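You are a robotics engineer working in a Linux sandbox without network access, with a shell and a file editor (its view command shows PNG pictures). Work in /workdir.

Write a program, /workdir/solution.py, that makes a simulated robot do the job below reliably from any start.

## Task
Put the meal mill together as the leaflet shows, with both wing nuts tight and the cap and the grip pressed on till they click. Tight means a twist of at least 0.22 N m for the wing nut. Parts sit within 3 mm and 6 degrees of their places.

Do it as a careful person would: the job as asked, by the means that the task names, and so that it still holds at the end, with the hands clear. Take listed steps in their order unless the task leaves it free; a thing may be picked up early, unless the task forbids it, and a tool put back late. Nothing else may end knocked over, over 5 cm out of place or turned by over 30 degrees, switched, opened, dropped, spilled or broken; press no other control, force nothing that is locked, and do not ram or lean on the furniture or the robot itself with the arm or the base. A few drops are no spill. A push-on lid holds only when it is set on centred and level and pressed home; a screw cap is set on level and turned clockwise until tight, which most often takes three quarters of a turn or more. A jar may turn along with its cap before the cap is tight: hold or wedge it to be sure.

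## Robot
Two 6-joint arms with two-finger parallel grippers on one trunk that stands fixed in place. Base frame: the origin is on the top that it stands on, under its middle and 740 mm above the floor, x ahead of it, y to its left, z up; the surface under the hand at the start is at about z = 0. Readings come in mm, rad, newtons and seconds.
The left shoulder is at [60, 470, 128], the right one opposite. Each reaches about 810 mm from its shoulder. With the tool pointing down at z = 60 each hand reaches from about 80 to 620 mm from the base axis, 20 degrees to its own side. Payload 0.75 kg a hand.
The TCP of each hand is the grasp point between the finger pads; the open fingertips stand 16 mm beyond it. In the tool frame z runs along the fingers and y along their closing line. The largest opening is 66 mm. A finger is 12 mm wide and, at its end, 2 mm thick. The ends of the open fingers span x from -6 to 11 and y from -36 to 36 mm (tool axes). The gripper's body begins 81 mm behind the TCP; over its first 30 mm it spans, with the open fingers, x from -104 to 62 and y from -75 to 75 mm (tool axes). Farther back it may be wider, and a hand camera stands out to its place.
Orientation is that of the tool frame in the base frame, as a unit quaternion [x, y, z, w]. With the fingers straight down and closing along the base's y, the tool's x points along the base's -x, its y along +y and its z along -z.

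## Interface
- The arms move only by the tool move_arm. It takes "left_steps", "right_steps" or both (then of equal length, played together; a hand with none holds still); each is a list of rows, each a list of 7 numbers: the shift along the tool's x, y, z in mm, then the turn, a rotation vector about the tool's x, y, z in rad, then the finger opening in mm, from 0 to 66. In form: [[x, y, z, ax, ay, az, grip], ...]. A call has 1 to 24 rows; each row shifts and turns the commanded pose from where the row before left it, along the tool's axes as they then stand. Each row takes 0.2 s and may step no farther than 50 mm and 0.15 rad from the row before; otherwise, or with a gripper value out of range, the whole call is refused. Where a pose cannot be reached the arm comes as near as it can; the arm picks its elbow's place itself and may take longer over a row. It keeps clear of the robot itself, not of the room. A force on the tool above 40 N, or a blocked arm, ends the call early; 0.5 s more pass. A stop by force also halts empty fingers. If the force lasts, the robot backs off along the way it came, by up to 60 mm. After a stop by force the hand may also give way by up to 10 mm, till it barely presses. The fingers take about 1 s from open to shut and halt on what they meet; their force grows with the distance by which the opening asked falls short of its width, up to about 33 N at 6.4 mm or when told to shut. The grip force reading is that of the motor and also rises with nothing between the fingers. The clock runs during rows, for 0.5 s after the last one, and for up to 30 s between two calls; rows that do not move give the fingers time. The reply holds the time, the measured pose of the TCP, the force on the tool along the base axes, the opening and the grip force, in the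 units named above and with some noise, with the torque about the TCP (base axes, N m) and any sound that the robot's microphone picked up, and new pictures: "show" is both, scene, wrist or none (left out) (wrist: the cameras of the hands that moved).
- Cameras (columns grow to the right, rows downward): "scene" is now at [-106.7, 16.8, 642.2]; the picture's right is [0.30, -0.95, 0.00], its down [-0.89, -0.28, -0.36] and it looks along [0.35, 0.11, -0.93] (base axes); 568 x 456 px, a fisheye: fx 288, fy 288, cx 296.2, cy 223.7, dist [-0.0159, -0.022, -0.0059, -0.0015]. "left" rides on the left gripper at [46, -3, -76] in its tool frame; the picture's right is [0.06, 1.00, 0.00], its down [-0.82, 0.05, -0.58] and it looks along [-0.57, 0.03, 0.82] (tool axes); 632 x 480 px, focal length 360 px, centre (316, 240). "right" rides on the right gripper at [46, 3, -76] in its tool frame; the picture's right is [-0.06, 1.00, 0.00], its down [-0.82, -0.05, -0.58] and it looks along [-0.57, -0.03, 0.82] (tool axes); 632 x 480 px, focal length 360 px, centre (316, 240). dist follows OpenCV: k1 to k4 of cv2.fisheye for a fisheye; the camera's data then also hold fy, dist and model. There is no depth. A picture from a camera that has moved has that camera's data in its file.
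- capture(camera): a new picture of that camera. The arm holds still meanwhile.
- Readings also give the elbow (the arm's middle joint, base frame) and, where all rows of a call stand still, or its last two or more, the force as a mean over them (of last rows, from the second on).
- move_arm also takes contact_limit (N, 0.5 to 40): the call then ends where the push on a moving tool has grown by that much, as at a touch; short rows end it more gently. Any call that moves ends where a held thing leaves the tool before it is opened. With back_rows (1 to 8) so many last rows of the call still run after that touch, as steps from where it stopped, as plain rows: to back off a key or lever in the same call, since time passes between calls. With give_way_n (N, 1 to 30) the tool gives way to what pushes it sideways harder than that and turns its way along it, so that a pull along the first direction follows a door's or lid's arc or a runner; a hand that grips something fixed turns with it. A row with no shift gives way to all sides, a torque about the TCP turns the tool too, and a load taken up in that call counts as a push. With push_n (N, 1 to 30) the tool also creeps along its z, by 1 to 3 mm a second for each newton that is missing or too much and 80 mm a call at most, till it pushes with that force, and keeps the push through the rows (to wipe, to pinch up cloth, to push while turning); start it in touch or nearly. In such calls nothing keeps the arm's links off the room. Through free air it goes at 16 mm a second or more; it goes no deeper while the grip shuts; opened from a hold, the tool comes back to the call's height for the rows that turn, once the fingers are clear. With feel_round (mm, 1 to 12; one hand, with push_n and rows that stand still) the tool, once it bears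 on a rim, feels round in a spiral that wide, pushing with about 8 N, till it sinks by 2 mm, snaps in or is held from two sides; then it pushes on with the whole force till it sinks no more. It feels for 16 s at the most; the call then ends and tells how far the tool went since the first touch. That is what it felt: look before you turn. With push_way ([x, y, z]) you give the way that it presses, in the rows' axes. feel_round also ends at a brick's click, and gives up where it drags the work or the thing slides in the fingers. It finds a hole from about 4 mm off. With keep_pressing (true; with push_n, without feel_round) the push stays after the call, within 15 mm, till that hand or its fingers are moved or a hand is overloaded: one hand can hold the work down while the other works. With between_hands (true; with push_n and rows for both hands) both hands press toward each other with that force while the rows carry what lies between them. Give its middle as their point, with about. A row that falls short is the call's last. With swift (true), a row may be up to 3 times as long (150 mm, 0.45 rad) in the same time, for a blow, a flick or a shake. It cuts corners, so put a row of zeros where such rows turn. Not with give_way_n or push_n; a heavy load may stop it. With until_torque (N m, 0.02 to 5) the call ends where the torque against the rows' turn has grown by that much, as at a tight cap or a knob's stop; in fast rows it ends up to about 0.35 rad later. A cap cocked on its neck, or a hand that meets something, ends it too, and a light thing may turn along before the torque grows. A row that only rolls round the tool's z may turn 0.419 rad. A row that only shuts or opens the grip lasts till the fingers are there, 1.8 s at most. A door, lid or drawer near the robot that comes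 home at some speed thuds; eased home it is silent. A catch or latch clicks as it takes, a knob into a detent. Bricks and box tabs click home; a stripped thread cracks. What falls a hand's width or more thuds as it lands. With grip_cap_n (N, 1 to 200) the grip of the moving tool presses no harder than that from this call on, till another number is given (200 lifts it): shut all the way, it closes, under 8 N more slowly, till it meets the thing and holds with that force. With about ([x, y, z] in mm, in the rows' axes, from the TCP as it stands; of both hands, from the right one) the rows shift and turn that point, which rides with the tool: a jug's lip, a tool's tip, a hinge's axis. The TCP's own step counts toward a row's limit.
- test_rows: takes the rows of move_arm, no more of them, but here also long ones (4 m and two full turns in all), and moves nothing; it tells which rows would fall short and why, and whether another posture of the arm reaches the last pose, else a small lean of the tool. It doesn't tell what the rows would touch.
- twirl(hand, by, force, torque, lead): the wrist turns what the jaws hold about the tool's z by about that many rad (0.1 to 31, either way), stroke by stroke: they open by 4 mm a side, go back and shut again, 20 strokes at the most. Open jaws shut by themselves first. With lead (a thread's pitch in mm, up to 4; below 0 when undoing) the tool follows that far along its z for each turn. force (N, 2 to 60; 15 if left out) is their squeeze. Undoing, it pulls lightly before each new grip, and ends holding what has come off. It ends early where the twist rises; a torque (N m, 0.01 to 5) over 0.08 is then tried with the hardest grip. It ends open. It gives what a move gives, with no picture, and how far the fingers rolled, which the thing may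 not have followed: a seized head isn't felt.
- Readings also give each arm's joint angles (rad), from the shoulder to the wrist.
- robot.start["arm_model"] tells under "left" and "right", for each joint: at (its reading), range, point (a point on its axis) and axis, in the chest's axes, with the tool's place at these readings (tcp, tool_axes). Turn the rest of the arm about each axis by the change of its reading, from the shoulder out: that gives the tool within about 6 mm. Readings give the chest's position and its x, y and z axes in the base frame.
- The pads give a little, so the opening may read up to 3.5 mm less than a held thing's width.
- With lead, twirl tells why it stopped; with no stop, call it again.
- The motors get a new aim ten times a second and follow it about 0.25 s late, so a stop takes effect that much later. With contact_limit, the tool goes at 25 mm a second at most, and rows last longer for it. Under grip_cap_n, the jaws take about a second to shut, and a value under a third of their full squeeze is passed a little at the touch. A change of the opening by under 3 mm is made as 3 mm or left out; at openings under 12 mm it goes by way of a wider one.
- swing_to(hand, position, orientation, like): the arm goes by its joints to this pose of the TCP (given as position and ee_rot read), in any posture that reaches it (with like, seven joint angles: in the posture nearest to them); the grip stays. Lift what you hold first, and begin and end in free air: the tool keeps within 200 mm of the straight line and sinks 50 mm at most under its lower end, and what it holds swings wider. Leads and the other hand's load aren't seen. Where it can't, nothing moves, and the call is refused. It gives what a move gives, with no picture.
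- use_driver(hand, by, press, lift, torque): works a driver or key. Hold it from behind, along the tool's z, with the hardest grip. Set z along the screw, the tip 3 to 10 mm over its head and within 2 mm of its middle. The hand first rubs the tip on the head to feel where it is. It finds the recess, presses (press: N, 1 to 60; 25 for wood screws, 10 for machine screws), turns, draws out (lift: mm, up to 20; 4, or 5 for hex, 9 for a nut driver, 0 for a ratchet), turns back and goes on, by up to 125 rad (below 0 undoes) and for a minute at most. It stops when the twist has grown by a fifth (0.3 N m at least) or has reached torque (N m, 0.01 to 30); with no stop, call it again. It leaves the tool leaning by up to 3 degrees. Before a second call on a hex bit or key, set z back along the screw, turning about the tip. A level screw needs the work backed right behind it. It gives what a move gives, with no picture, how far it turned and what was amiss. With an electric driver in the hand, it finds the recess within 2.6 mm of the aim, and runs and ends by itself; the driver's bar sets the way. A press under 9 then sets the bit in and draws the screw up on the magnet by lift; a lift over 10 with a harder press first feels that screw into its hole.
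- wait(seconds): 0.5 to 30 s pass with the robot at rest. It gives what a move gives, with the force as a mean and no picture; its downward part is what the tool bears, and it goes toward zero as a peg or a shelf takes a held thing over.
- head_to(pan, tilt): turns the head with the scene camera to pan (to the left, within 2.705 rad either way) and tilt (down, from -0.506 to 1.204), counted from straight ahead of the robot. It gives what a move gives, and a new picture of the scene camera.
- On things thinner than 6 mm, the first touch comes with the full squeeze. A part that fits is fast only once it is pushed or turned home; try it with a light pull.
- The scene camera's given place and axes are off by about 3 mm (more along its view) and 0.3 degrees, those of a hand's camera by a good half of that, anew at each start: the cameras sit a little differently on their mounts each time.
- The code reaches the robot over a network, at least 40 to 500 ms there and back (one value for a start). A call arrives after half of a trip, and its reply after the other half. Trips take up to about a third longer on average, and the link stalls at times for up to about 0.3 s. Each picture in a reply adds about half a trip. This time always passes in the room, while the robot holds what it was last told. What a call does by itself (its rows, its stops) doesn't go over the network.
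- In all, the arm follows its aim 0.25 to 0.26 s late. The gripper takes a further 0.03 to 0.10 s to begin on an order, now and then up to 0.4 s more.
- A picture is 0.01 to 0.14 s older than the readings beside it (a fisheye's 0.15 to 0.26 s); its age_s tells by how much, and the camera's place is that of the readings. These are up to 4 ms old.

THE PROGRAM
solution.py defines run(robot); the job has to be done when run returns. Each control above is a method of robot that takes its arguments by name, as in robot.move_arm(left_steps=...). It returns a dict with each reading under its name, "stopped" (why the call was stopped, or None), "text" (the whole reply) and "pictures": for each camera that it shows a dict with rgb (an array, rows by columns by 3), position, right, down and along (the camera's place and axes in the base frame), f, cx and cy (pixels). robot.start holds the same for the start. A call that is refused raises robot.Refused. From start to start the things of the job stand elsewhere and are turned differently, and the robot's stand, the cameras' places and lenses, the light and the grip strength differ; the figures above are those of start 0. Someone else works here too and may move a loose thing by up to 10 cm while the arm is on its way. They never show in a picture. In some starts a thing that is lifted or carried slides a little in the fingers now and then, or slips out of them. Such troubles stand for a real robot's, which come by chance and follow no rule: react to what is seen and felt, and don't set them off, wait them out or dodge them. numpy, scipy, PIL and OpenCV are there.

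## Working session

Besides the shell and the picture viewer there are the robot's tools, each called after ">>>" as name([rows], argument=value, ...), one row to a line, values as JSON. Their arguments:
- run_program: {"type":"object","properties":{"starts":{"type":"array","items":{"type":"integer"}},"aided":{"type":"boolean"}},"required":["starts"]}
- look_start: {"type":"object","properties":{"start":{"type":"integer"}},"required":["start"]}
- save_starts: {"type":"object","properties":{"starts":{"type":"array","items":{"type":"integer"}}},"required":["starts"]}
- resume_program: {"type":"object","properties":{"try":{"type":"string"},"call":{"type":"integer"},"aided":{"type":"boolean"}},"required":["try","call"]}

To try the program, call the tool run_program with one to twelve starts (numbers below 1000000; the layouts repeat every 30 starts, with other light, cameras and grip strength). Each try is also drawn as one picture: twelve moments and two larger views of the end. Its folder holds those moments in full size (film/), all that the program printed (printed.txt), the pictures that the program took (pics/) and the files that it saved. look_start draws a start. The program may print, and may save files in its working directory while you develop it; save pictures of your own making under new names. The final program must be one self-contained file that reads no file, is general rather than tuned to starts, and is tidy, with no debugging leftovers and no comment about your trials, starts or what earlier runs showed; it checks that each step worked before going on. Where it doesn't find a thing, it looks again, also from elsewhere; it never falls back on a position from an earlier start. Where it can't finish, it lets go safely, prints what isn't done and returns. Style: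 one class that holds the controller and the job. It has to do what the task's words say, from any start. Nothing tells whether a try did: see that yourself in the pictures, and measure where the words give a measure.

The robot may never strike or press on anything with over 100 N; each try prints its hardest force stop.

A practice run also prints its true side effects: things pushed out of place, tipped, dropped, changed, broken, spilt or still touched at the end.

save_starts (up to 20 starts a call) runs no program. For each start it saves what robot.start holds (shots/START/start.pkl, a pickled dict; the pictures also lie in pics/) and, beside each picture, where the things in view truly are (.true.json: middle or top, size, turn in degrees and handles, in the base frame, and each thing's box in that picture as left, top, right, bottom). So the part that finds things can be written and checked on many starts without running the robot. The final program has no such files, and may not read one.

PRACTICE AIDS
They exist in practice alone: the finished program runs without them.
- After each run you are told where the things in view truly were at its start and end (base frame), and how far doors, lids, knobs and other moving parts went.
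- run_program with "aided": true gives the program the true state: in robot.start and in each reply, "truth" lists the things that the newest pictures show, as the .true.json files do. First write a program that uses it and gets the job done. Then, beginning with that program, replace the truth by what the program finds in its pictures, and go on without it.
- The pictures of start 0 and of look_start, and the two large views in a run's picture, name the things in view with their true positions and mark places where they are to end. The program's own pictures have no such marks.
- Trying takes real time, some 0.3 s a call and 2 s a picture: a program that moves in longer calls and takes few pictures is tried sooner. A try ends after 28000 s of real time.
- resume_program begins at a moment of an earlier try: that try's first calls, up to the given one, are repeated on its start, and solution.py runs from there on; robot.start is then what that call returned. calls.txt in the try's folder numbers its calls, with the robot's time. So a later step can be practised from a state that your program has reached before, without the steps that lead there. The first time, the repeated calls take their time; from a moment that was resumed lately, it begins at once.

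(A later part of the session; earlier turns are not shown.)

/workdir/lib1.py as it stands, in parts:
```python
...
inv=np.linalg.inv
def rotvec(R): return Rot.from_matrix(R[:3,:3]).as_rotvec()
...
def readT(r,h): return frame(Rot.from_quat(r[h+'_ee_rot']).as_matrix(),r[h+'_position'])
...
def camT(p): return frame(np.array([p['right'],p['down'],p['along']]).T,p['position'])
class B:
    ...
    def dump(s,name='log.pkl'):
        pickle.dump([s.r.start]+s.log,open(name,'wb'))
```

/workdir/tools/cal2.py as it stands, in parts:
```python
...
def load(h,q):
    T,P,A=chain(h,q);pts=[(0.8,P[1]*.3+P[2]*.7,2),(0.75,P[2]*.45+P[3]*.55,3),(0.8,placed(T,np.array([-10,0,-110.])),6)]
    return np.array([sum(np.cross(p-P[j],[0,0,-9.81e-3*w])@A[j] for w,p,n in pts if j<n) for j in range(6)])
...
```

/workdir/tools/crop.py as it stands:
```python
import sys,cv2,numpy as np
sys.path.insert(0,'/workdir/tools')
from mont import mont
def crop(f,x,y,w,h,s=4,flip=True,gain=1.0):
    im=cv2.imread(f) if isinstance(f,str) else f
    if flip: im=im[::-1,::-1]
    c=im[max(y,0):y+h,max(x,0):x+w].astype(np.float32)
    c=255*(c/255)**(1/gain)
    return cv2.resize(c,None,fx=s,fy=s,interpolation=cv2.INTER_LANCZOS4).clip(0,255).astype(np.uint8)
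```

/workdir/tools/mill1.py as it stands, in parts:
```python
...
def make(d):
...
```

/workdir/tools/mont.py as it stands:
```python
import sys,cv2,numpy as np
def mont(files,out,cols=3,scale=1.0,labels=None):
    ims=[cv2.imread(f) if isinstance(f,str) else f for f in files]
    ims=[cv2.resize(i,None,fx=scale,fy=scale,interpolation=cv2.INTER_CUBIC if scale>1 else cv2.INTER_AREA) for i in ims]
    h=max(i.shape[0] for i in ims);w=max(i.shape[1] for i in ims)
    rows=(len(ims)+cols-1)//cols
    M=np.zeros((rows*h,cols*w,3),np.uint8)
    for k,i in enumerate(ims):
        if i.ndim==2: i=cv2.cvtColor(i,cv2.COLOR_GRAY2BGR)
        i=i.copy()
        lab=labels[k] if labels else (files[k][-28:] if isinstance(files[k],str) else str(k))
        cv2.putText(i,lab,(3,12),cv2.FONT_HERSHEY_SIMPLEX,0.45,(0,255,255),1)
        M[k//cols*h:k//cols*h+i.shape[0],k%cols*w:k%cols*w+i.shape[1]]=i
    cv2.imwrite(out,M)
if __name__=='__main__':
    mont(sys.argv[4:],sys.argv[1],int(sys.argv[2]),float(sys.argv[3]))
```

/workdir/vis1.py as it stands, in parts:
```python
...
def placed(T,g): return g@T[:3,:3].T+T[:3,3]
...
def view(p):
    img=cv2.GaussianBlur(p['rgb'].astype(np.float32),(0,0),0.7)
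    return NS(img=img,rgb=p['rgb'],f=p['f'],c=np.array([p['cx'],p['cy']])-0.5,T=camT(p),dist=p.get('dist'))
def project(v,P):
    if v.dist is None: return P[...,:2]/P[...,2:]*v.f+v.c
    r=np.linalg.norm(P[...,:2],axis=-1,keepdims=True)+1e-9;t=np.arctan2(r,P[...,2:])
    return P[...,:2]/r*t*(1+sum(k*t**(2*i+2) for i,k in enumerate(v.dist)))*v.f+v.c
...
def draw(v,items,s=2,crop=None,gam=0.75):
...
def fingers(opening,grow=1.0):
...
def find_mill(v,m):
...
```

View /workdir/view/a.png

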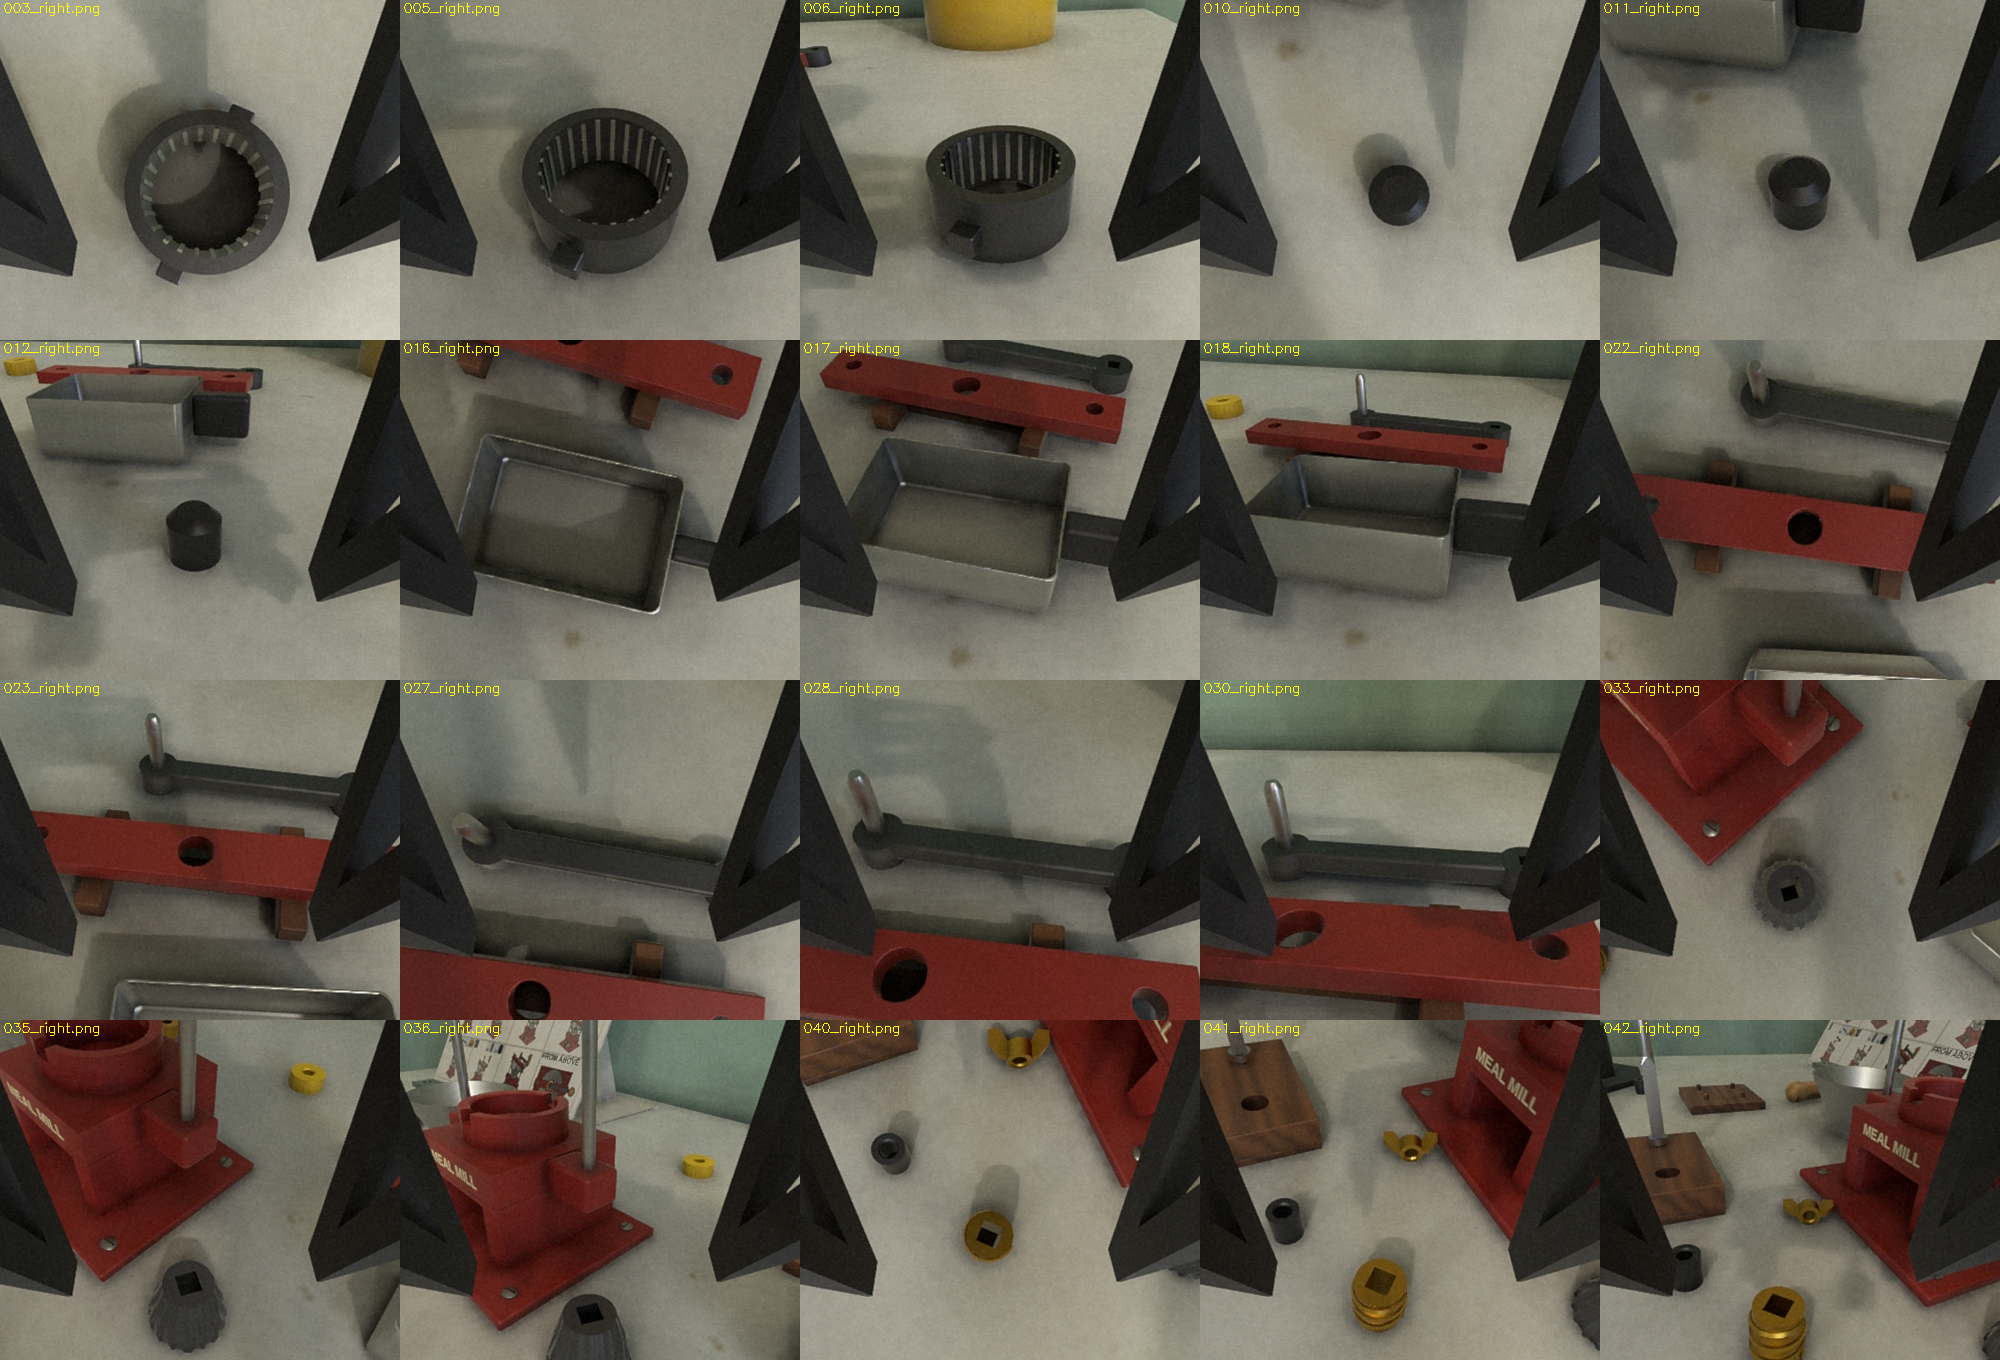

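View /workdir/view/b.png

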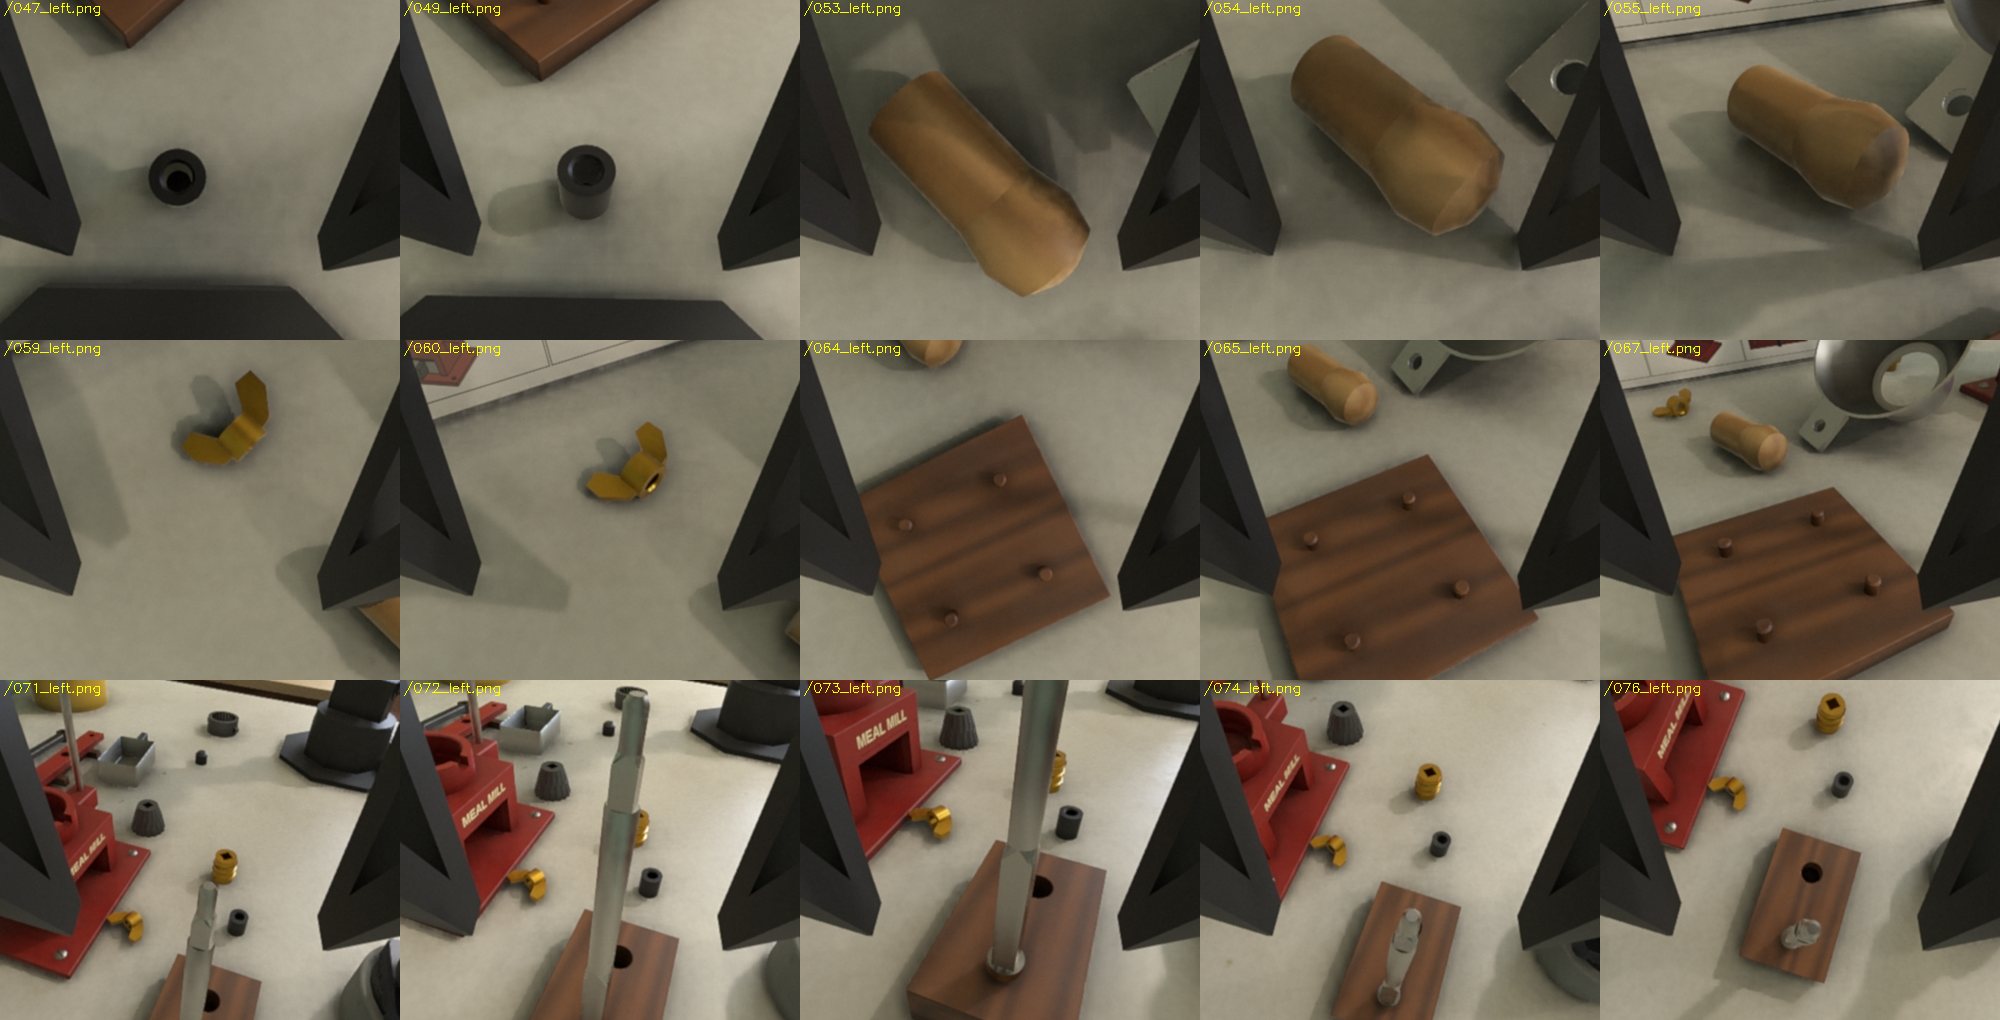

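```bash
cd /workdir && cat > tools/chk1.py <<'E'
import sys; sys.path[:0]=['/workdir','/workdir/tools']
from mill1 import *
d=pickle.load(open('mill_d.pkl','rb'));m=make(NS(**d));print({k:round(v,2) for k,v in d.items()})
ims=[];MM={}
for s in range(30):
    r=pickle.load(open(f'shots/{s}/start.pkl','rb'))
    if s==0: print(r.keys()); print({k:v for k,v in r['pictures']['left'].items() if k!='rgb'}); print(r['left_ee_rot'],r['arm_model']['left'])
    v=view(r['pictures']['scene']);q,M=find_mill(v,m);MM[s]=M
    print(s,r['chest position'],M[:2,3].round(),[round(r['pictures'][c]['f'],1) for c in('left','right','scene')],(inv(readT(r,'left'))@camT(r['pictures']['left']))[:3,3])
    X,Y=np.meshgrid(np.arange(800,-150,-4.),np.arange(750,-750,-4.),indexing='ij')
    u=project(v,placed(inv(v.T),np.dstack([X,Y,0*X]))).astype(np.float32)
    ims.append(cv2.remap(v.rgb[:,:,::-1].copy(),u[...,0],u[...,1],cv2.INTER_CUBIC))
pickle.dump(MM,open('mills.pkl','wb'))
mont(ims,'view/a.png',5)
E
python tools/chk1.py; ls runs/004_start2/pics | head -40
```

```text
{'xf': np.float64(-75.28), 'xb': np.float64(59.9), 'py': np.float64(85.26), 'pz': np.float64(5.5), 'bx': np.float64(50.23), 'bb': np.float64(50.07), 'by': np.float64(50.4), 'bz': np.float64(73.07), 'ay': np.float64(86.95), 'az': np.float64(49.51), 'ax': np.float64(11.7), 'tz': np.float64(209.77), 'oy': np.float64(34.19), 'oz': np.float64(46.32), 'sx': np.float64(-58.72), 'sxb': np.float64(44.31), 'sy': np.float64(70.73), 'sr': np.float64(5.01), 'sh': np.float64(2.41), 'cz': np.float64(95.14), 'nz': np.float64(87.38), 'ro': np.float64(37.52), 'ri': np.float64(29.86), 'sz': np.float64(79.27), 'rs': np.float64(24.22), 'rh': np.float64(4.85), 'gap': np.float64(6.31), 'post': 75, 'pr': np.float64(3.9), 'tc': np.float64(2.39), 'tr': np.float64(2.88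)}
dict_keys(['stopped', 'text', 'clock', 'left_position', 'left_ee_rot', 'left_wrist_force', 'left_moment', 'left_opening', 'left_finger_force', 'left_joint angles', 'left_elbow', 'right_position', 'right_ee_rot', 'right_wrist_force', 'right_moment', 'right_opening', 'right_finger_force', 'right_joint angles', 'right_elbow', 'chest position', 'chest axes', 'head pan, tilt', 'pictures', 'arm_model'])
{'position': array([265.5, 169.1, 384.8]), 'right': array([-0.06,  1.  ,  0.02]), 'down': array([0.83, 0.04, 0.56]), 'along': array([ 0.56,  0.04, -0.83]), 'f': 360.4, 'cx': 316.0, 'cy': 240.0, 'age_s': 0.092}
[0.002, 1.0, 0.007, -0.007] {'at': [0.87319, 0.15935, 0.0, 1.09746, 0.00175, 1.90468, 0.86848], 'range': [[-3.05433, 3.05433], [-1.81514, 1.22173], [0.0, 0.0], [0.03491, 3.10669], [-3.05433, 3.05433], [-1.8326, 2.19911], [-3.05433, 3.05433]], 'point': [[60.0, 470.0, -48.0], [60.0, 470.0, 0.0], [60.0, 470.0, 0.0], [128.3, 388.5, 286.8], [250.5, 242.7, 348.6], [311.6, 169.8, 379.5], [310.1, 171.3, 274.8]], 'axis': [[0.0, 0.0, -1.0], [0.7664, 0.6423, 0.0], [0.0, 0.0, 0.0], [0.7664, 0.6423, 0.0], [-0.6109, 0.7289, -0.309], [0.7668, 0.6419, -0.0017], [0.0139, -0.0141, 0.9998]], 'slides': [False, False, False, False, False, False, False], 'tcp': [308.9, 172.6, 179.8], 'tool_axes': [[-0.9999, 0.0044, 0.0132], [0.0046, 0.9999, 0.014], [-0.0131, 0.0141, -0.9998]]}
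0 [0.1, 0.1, 127.9] [340. -27.] [360.4, 360.4, 288.0] [ 44.66  -2.7  -76.43]
1 [-0.1, 0.2, 128.1] [337.  69.] [360.4, 360.4, 288.0] [ 45.24  -4.28 -76.92]
2 [-0.2, 0.0, 128.1] [345. -30.] [360.4, 360.4, 288.0] [ 46.83  -4.15 -76.35]
3 [0.0, 0.0, 128.0] [341. -28.] [360.4, 360.4, 288.0] [ 48.25  -3.35 -76.56]
4 [-0.1, -0.1, 127.8] [349. -26.] [360.4, 360.4, 288.0] [ 47.75  -2.51 -76.27]
5 [0.1, 0.1, 128.0] [342. -26.] [360.4, 360.4, 288.0] [ 44.64  -2.35 -76.43]
6 [0.0, 0.1, 128.1] [290. -79.] [360.4, 360.4, 288.0] [ 48.4   -3.67 -76.39]
7 [-0.1, 0.2, 128.0] [336. -28.] [360.4, 360.4, 288.0] [ 45.44  -3.29 -76.42]
8 [0.1, -0.1, 128.3] [ 342. -138.] [360.4, 360.4, 288.0] [ 45.21  -3.11 -76.22]
9 [0.1, 0.0, 128.0] [340. -27.] [360.4, 360.4, 288.0] [ 46.49  -4.4  -76.44]
10 [-0.0, 0.0, 128.0] [342.  69.] [360.4, 360.4, 288.0] [ 45.7   -4.71 -76.43]
11 [0.1, -0.0, 128.0] [336. -28.] [360.4, 360.4, 288.0] [ 44.51  -1.74 -76.52]
12 [-0.0, -0.0, 127.7] [347. -33.] [360.4, 360.4, 288.0] [ 45.02  -1.21 -76.59]
13 [-0.0, 0.1, 128.1] [345.  74.] [360.4, 360.4, 288.0] [ 46.06  -1.51 -76.58]
14 [-0.0, 0.0, 128.2] [339. -33.] [360.4, 360.4, 288.0] [ 48.54  -3.01 -76.28]
15 [0.1, -0.1, 128.1] [344.  68.] [360.4, 360.4, 288.0] [ 46.53  -0.38 -76.57]
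16 [0.1, -0.1, 128.1] [337. -26.] [360.4, 360.4, 288.0] [ 47.94  -4.05 -76.62]
17 [-0.1, -0.0, 127.9] [332. -30.] [360.4, 360.4, 288.0] [ 47.3   -1.97 -76.26]
18 [-0.0, -0.1, 128.1] [342.  69.] [360.4, 360.4, 288.0] [ 45.07  -2.37 -76.41]
19 [0.0, 0.1, 128.2] [ 332. -131.] [360.4, 360.4, 288.0] [ 44.68  -2.83 -76.61]
20 [0.0, -0.1, 127.9] [340.  24.] [360.4, 360.4, 288.0] [ 47.26  -1.41 -76.47]
21 [-0.1, -0.2, 128.1] [ 346. -134.] [360.4, 360.4, 288.0] [ 47.83  -2.65 -76.45]
22 [-0.0, 0.1, 128.0] [344. 173.] [360.4, 360.4, 288.0] [ 45.12  -2.9  -76.19]
23 [-0.2, -0.1, 128.0] [334. -25.] [360.4, 360.4, 288.0] [ 46.71  -1.36 -76.19]
24 [0.1, -0.0, 127.7] [340. -23.] [360.4, 360.4, 288.0] [ 44.76  -1.43 -76.7 ]
25 [-0.1, -0.1, 128.1] [291.  23.] [360.4, 360.4, 288.0] [ 48.7   -3.16 -76.48]
26 [-0.0, 0.1, 128.0] [343.  25.] [360.4, 360.4, 288.0] [ 46.76  -1.2  -76.57]
27 [0.2, 0.1, 128.0] [334.  19.] [360.4, 360.4, 288.0] [ 46.15  -4.7  -76.54]
28 [-0.1, -0.0, 128.0] [349. -32.] [360.4, 360.4, 288.0] [ 45.84  -4.46 -76.21]
29 [0.1, -0.1, 128.0] [294. -80.] [360.4, 360.4, 288.0] [ 44.54  -3.3  -76.42]
000_left.json
000_left.png
000_right.json
000_right.png
000_scene.json
000_scene.png
001_left.json
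001_left.png
001_scene.json
001_scene.png
002_left.json
002_left.png
003_left.json
003_left.png
004_left.json
004_left.png
005_left.json
005_left.png
007_left.json
007_left.png
008_left.json
008_left.png
009_left.json
009_left.png
010_left.json
010_left.png
012_left.json
012_left.png
013_left.json
013_left.png
```

View /workdir/view/a.png

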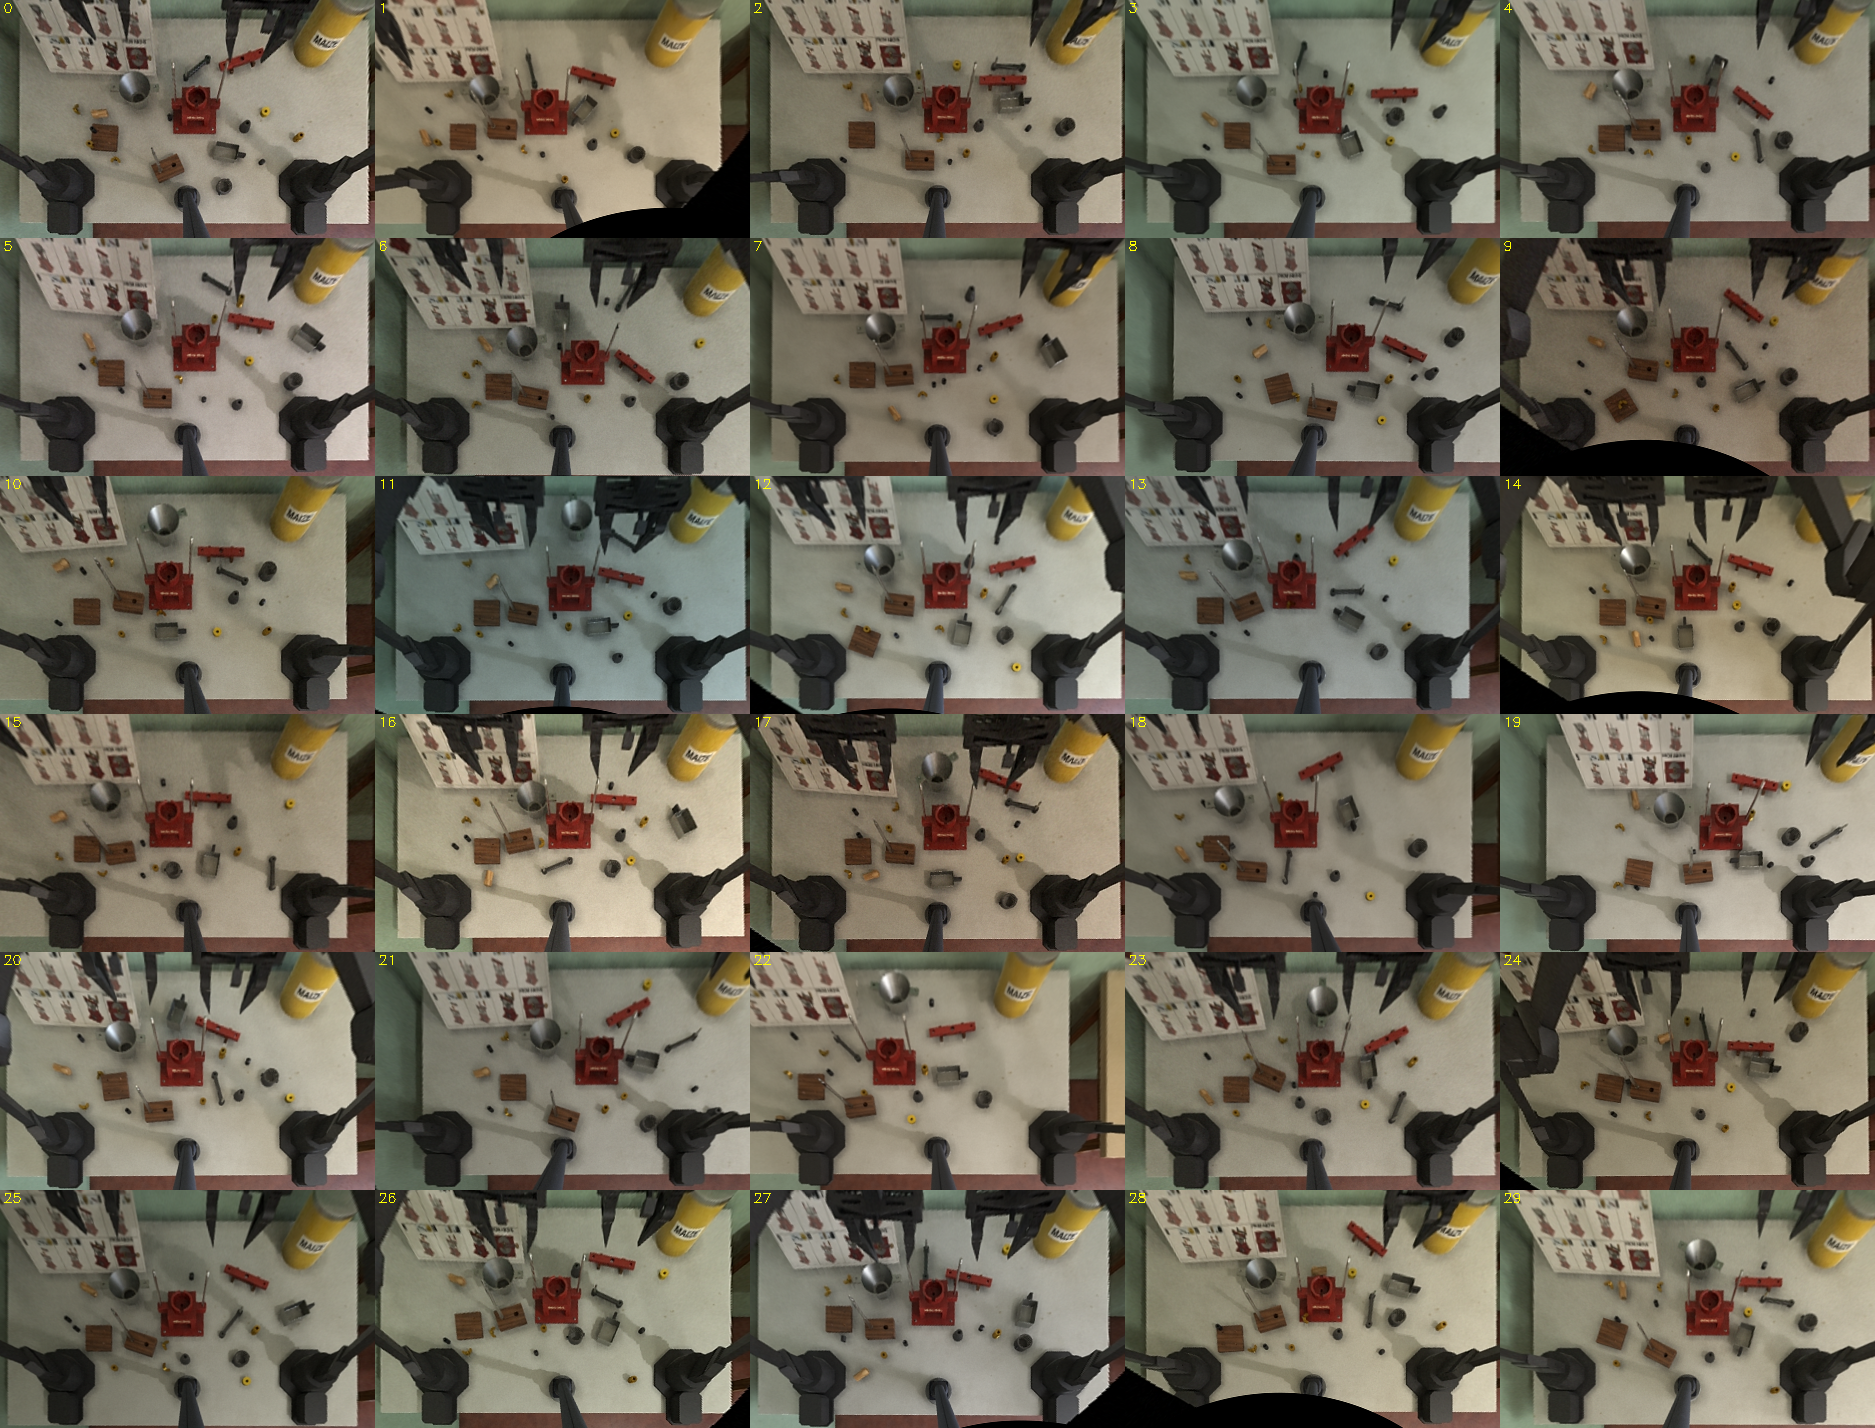

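```bash
cd /workdir && python -c "
import sys,glob;sys.path.insert(0,'tools')
from mont import mont
import cv2
fs=sorted(glob.glob('runs/004_start2/pics/0*_left.png'))[1:13]
ims=[cv2.imread(f)[::-1,::-1].copy() for f in fs]
mont(ims,'view/a.png',4,0.6,[f[-13:] for f in fs])
"
```

```text
(no output)
```

View /workdir/view/a.png

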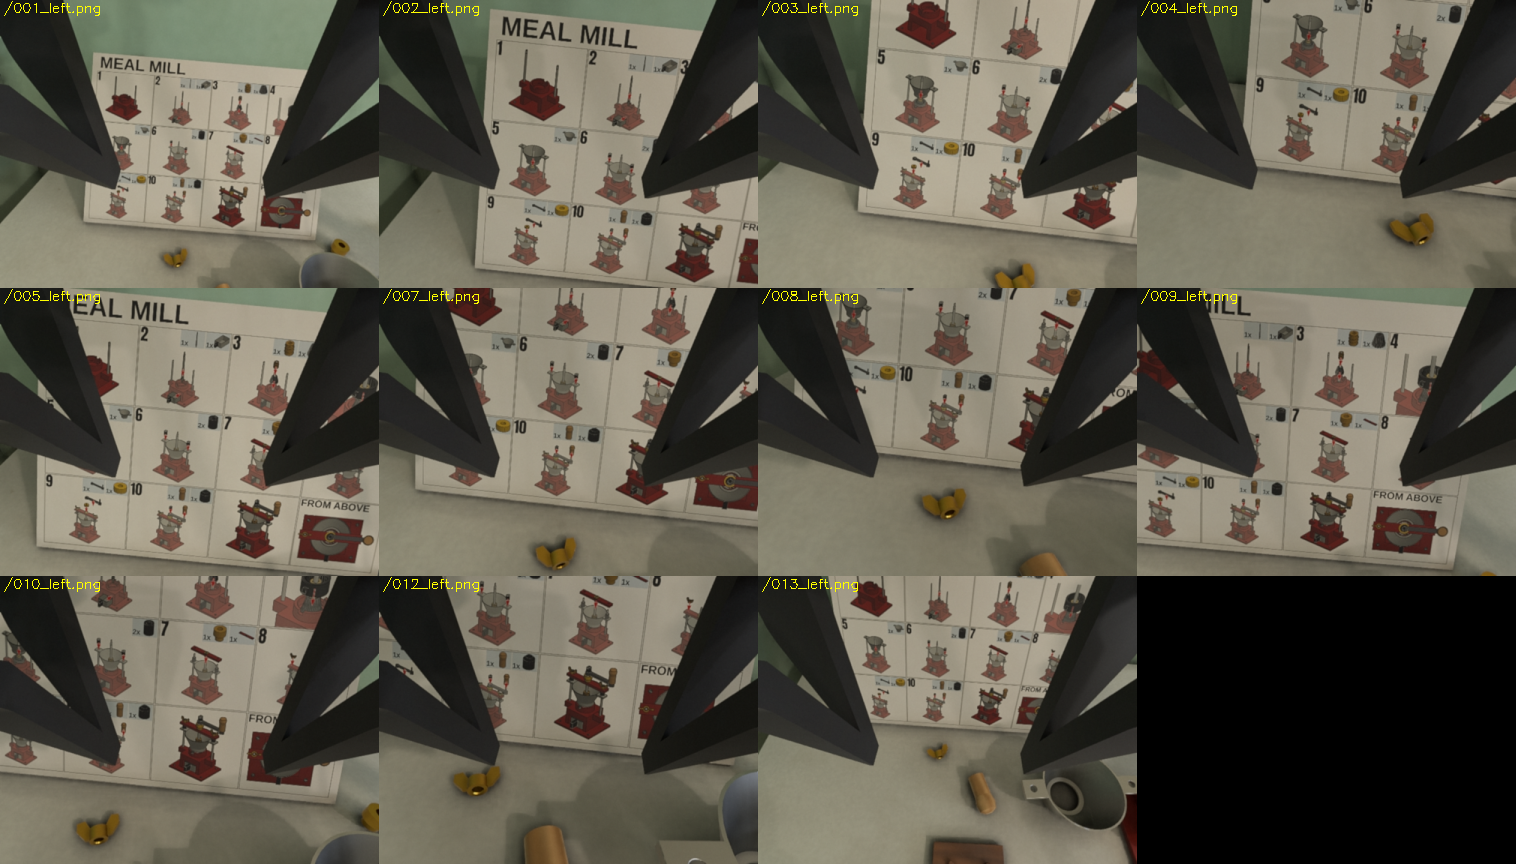

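```bash
cd /workdir && python -c "
import sys,glob;sys.path.insert(0,'tools')
from mont import mont
from crop import crop
p='runs/004_start2/pics/%s_left.png'
mont([crop(p%'009',250,150,190,190,5,gain=1.3),crop(p%'010',250,60,190,190,5,gain=1.3),crop(p%'012',260,0,190,240,4,gain=1.3),crop(p%'009',290,300,240,160,4,gain=1.3)],'view/a.png',2)
"
```

```text
(no output)
```

View /workdir/view/a.png

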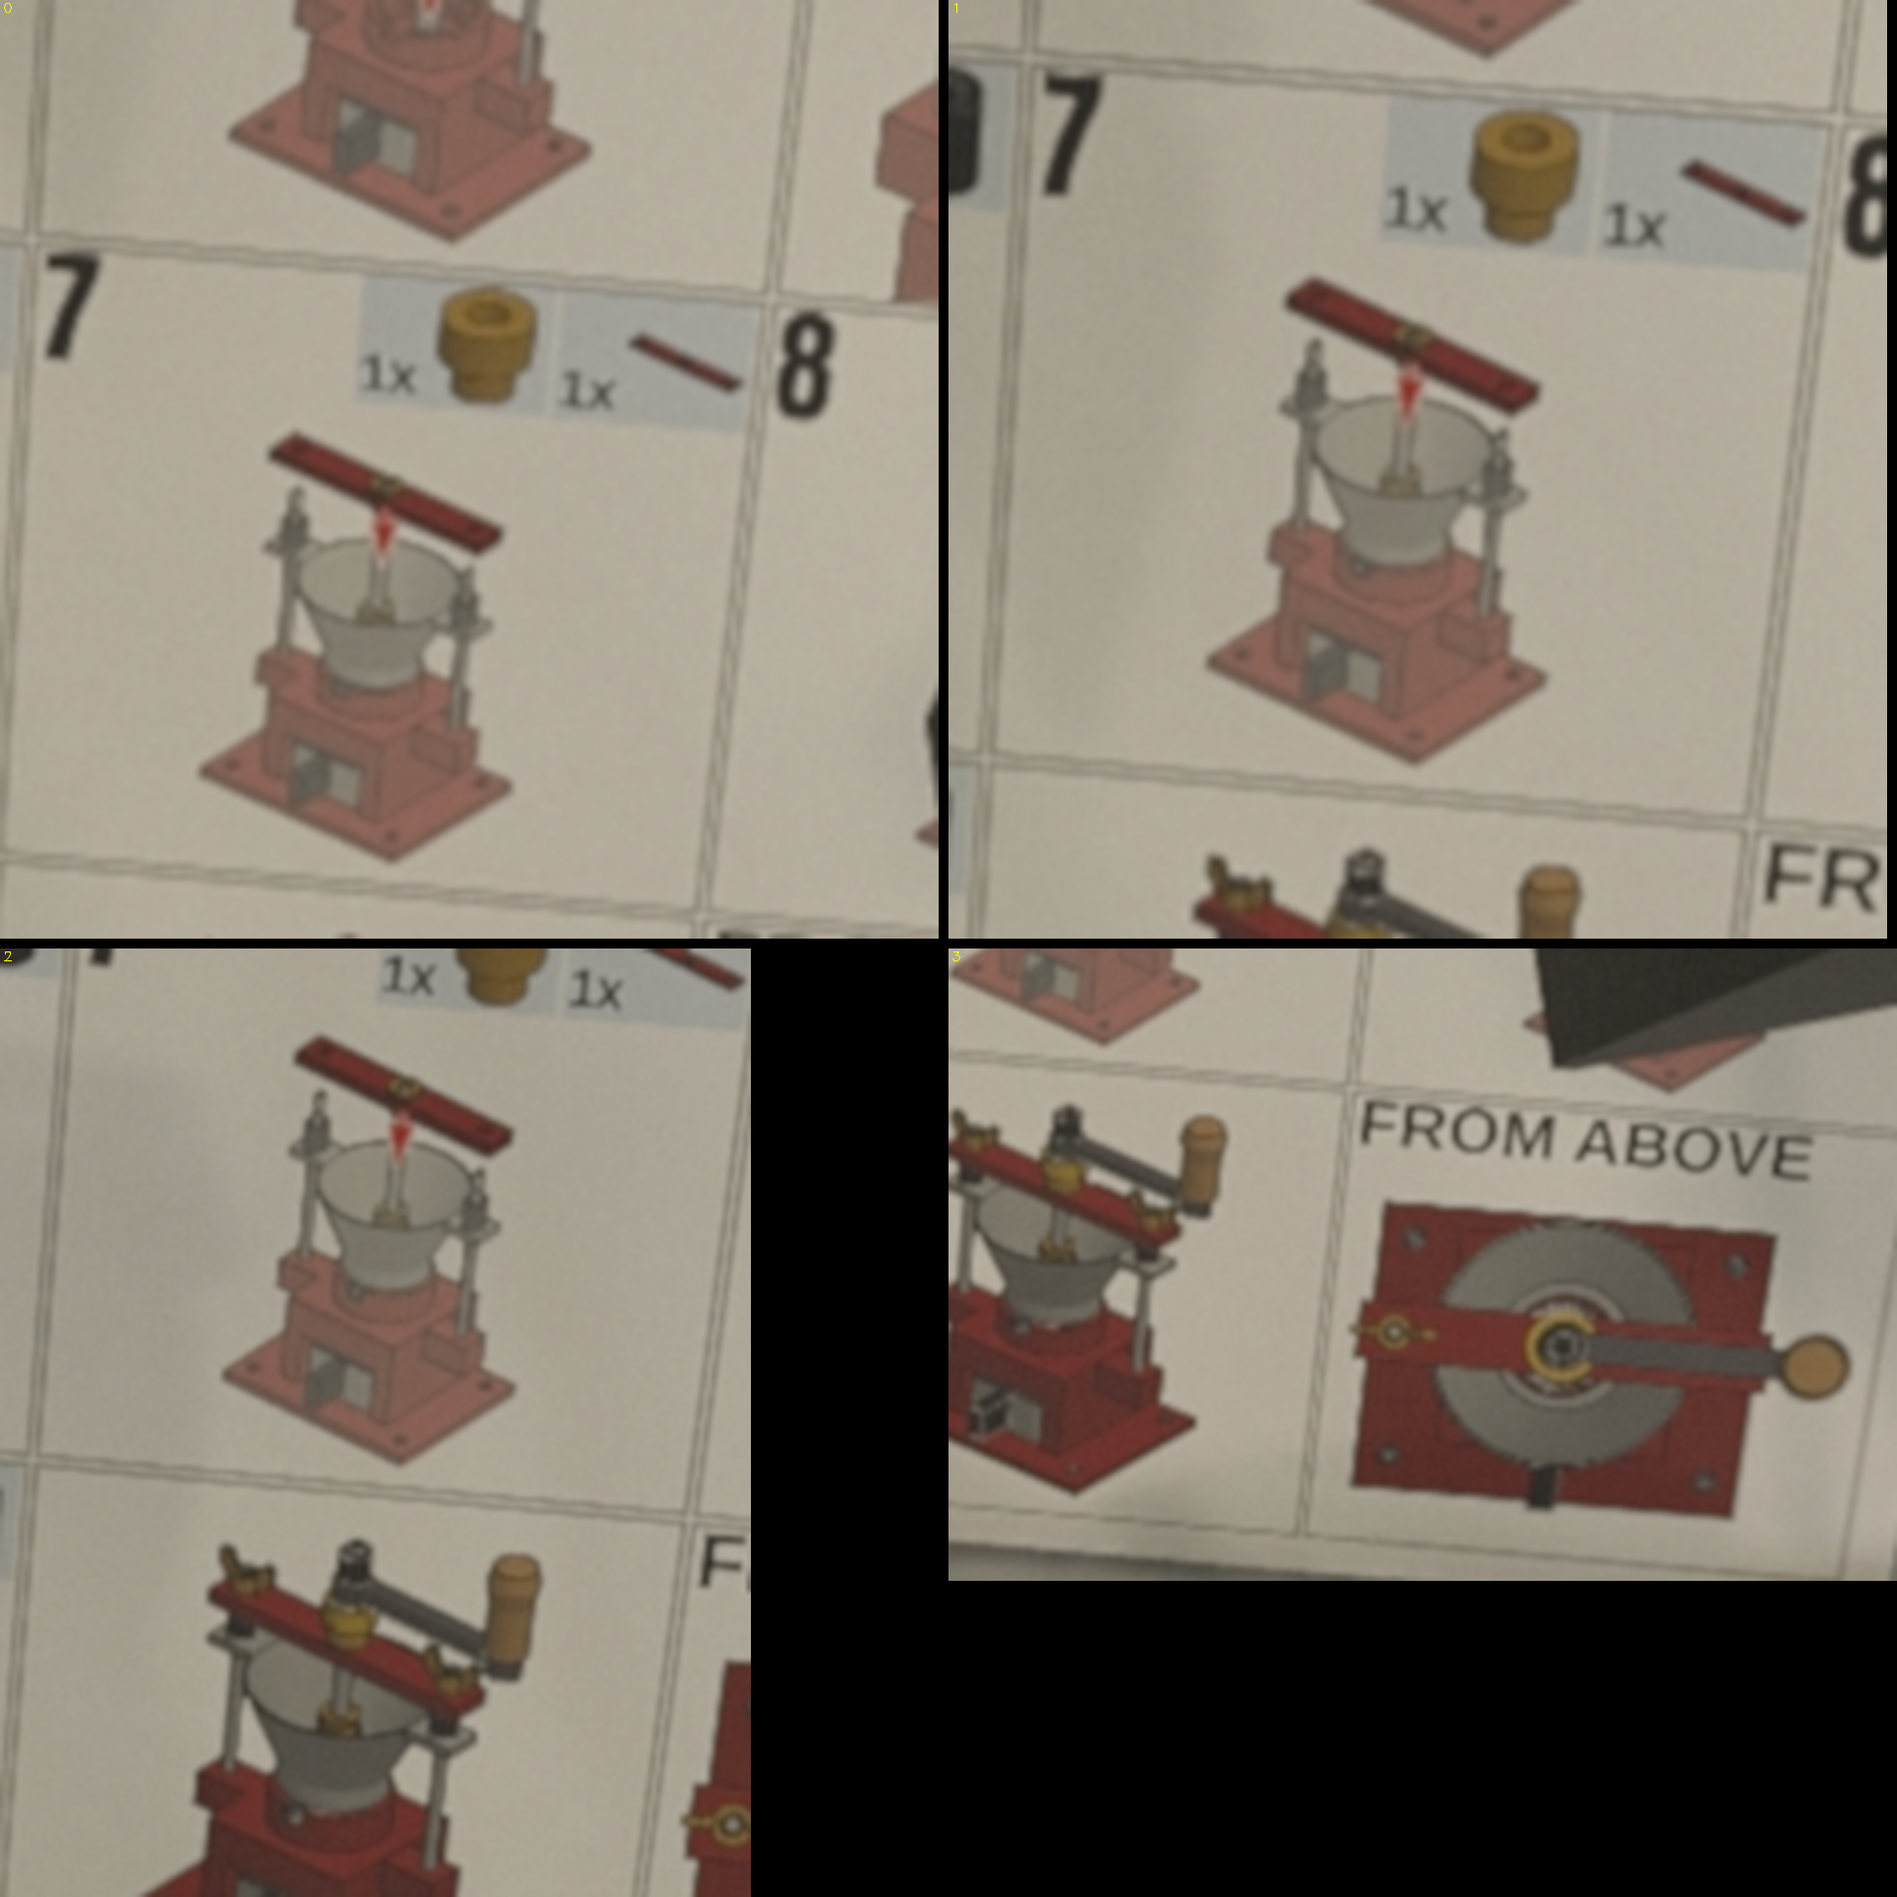

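```bash
cd /workdir && cat > tools/chk2.py <<'E'
import sys; sys.path[:0]=['/workdir','/workdir/tools']
from vis1 import *
from mont import mont
ims=[];lab=[]
for s in range(12):
    r=pickle.load(open(f'shots/{s}/start.pkl','rb'))
    v=view(r['pictures']['right']);C=inv(readT(r,'right'))@v.T
    ims.append(draw(v,[(fingers(66,0),inv(C))],2)[440:760,200:1060]);lab.append('%d %s %s'%(s,C[:3,3].round(1),np.degrees(rotvec(C)).round(2)))
mont(ims,'view/a.png',2,1,lab)
E
python tools/chk2.py
```

```text
(no output)
```

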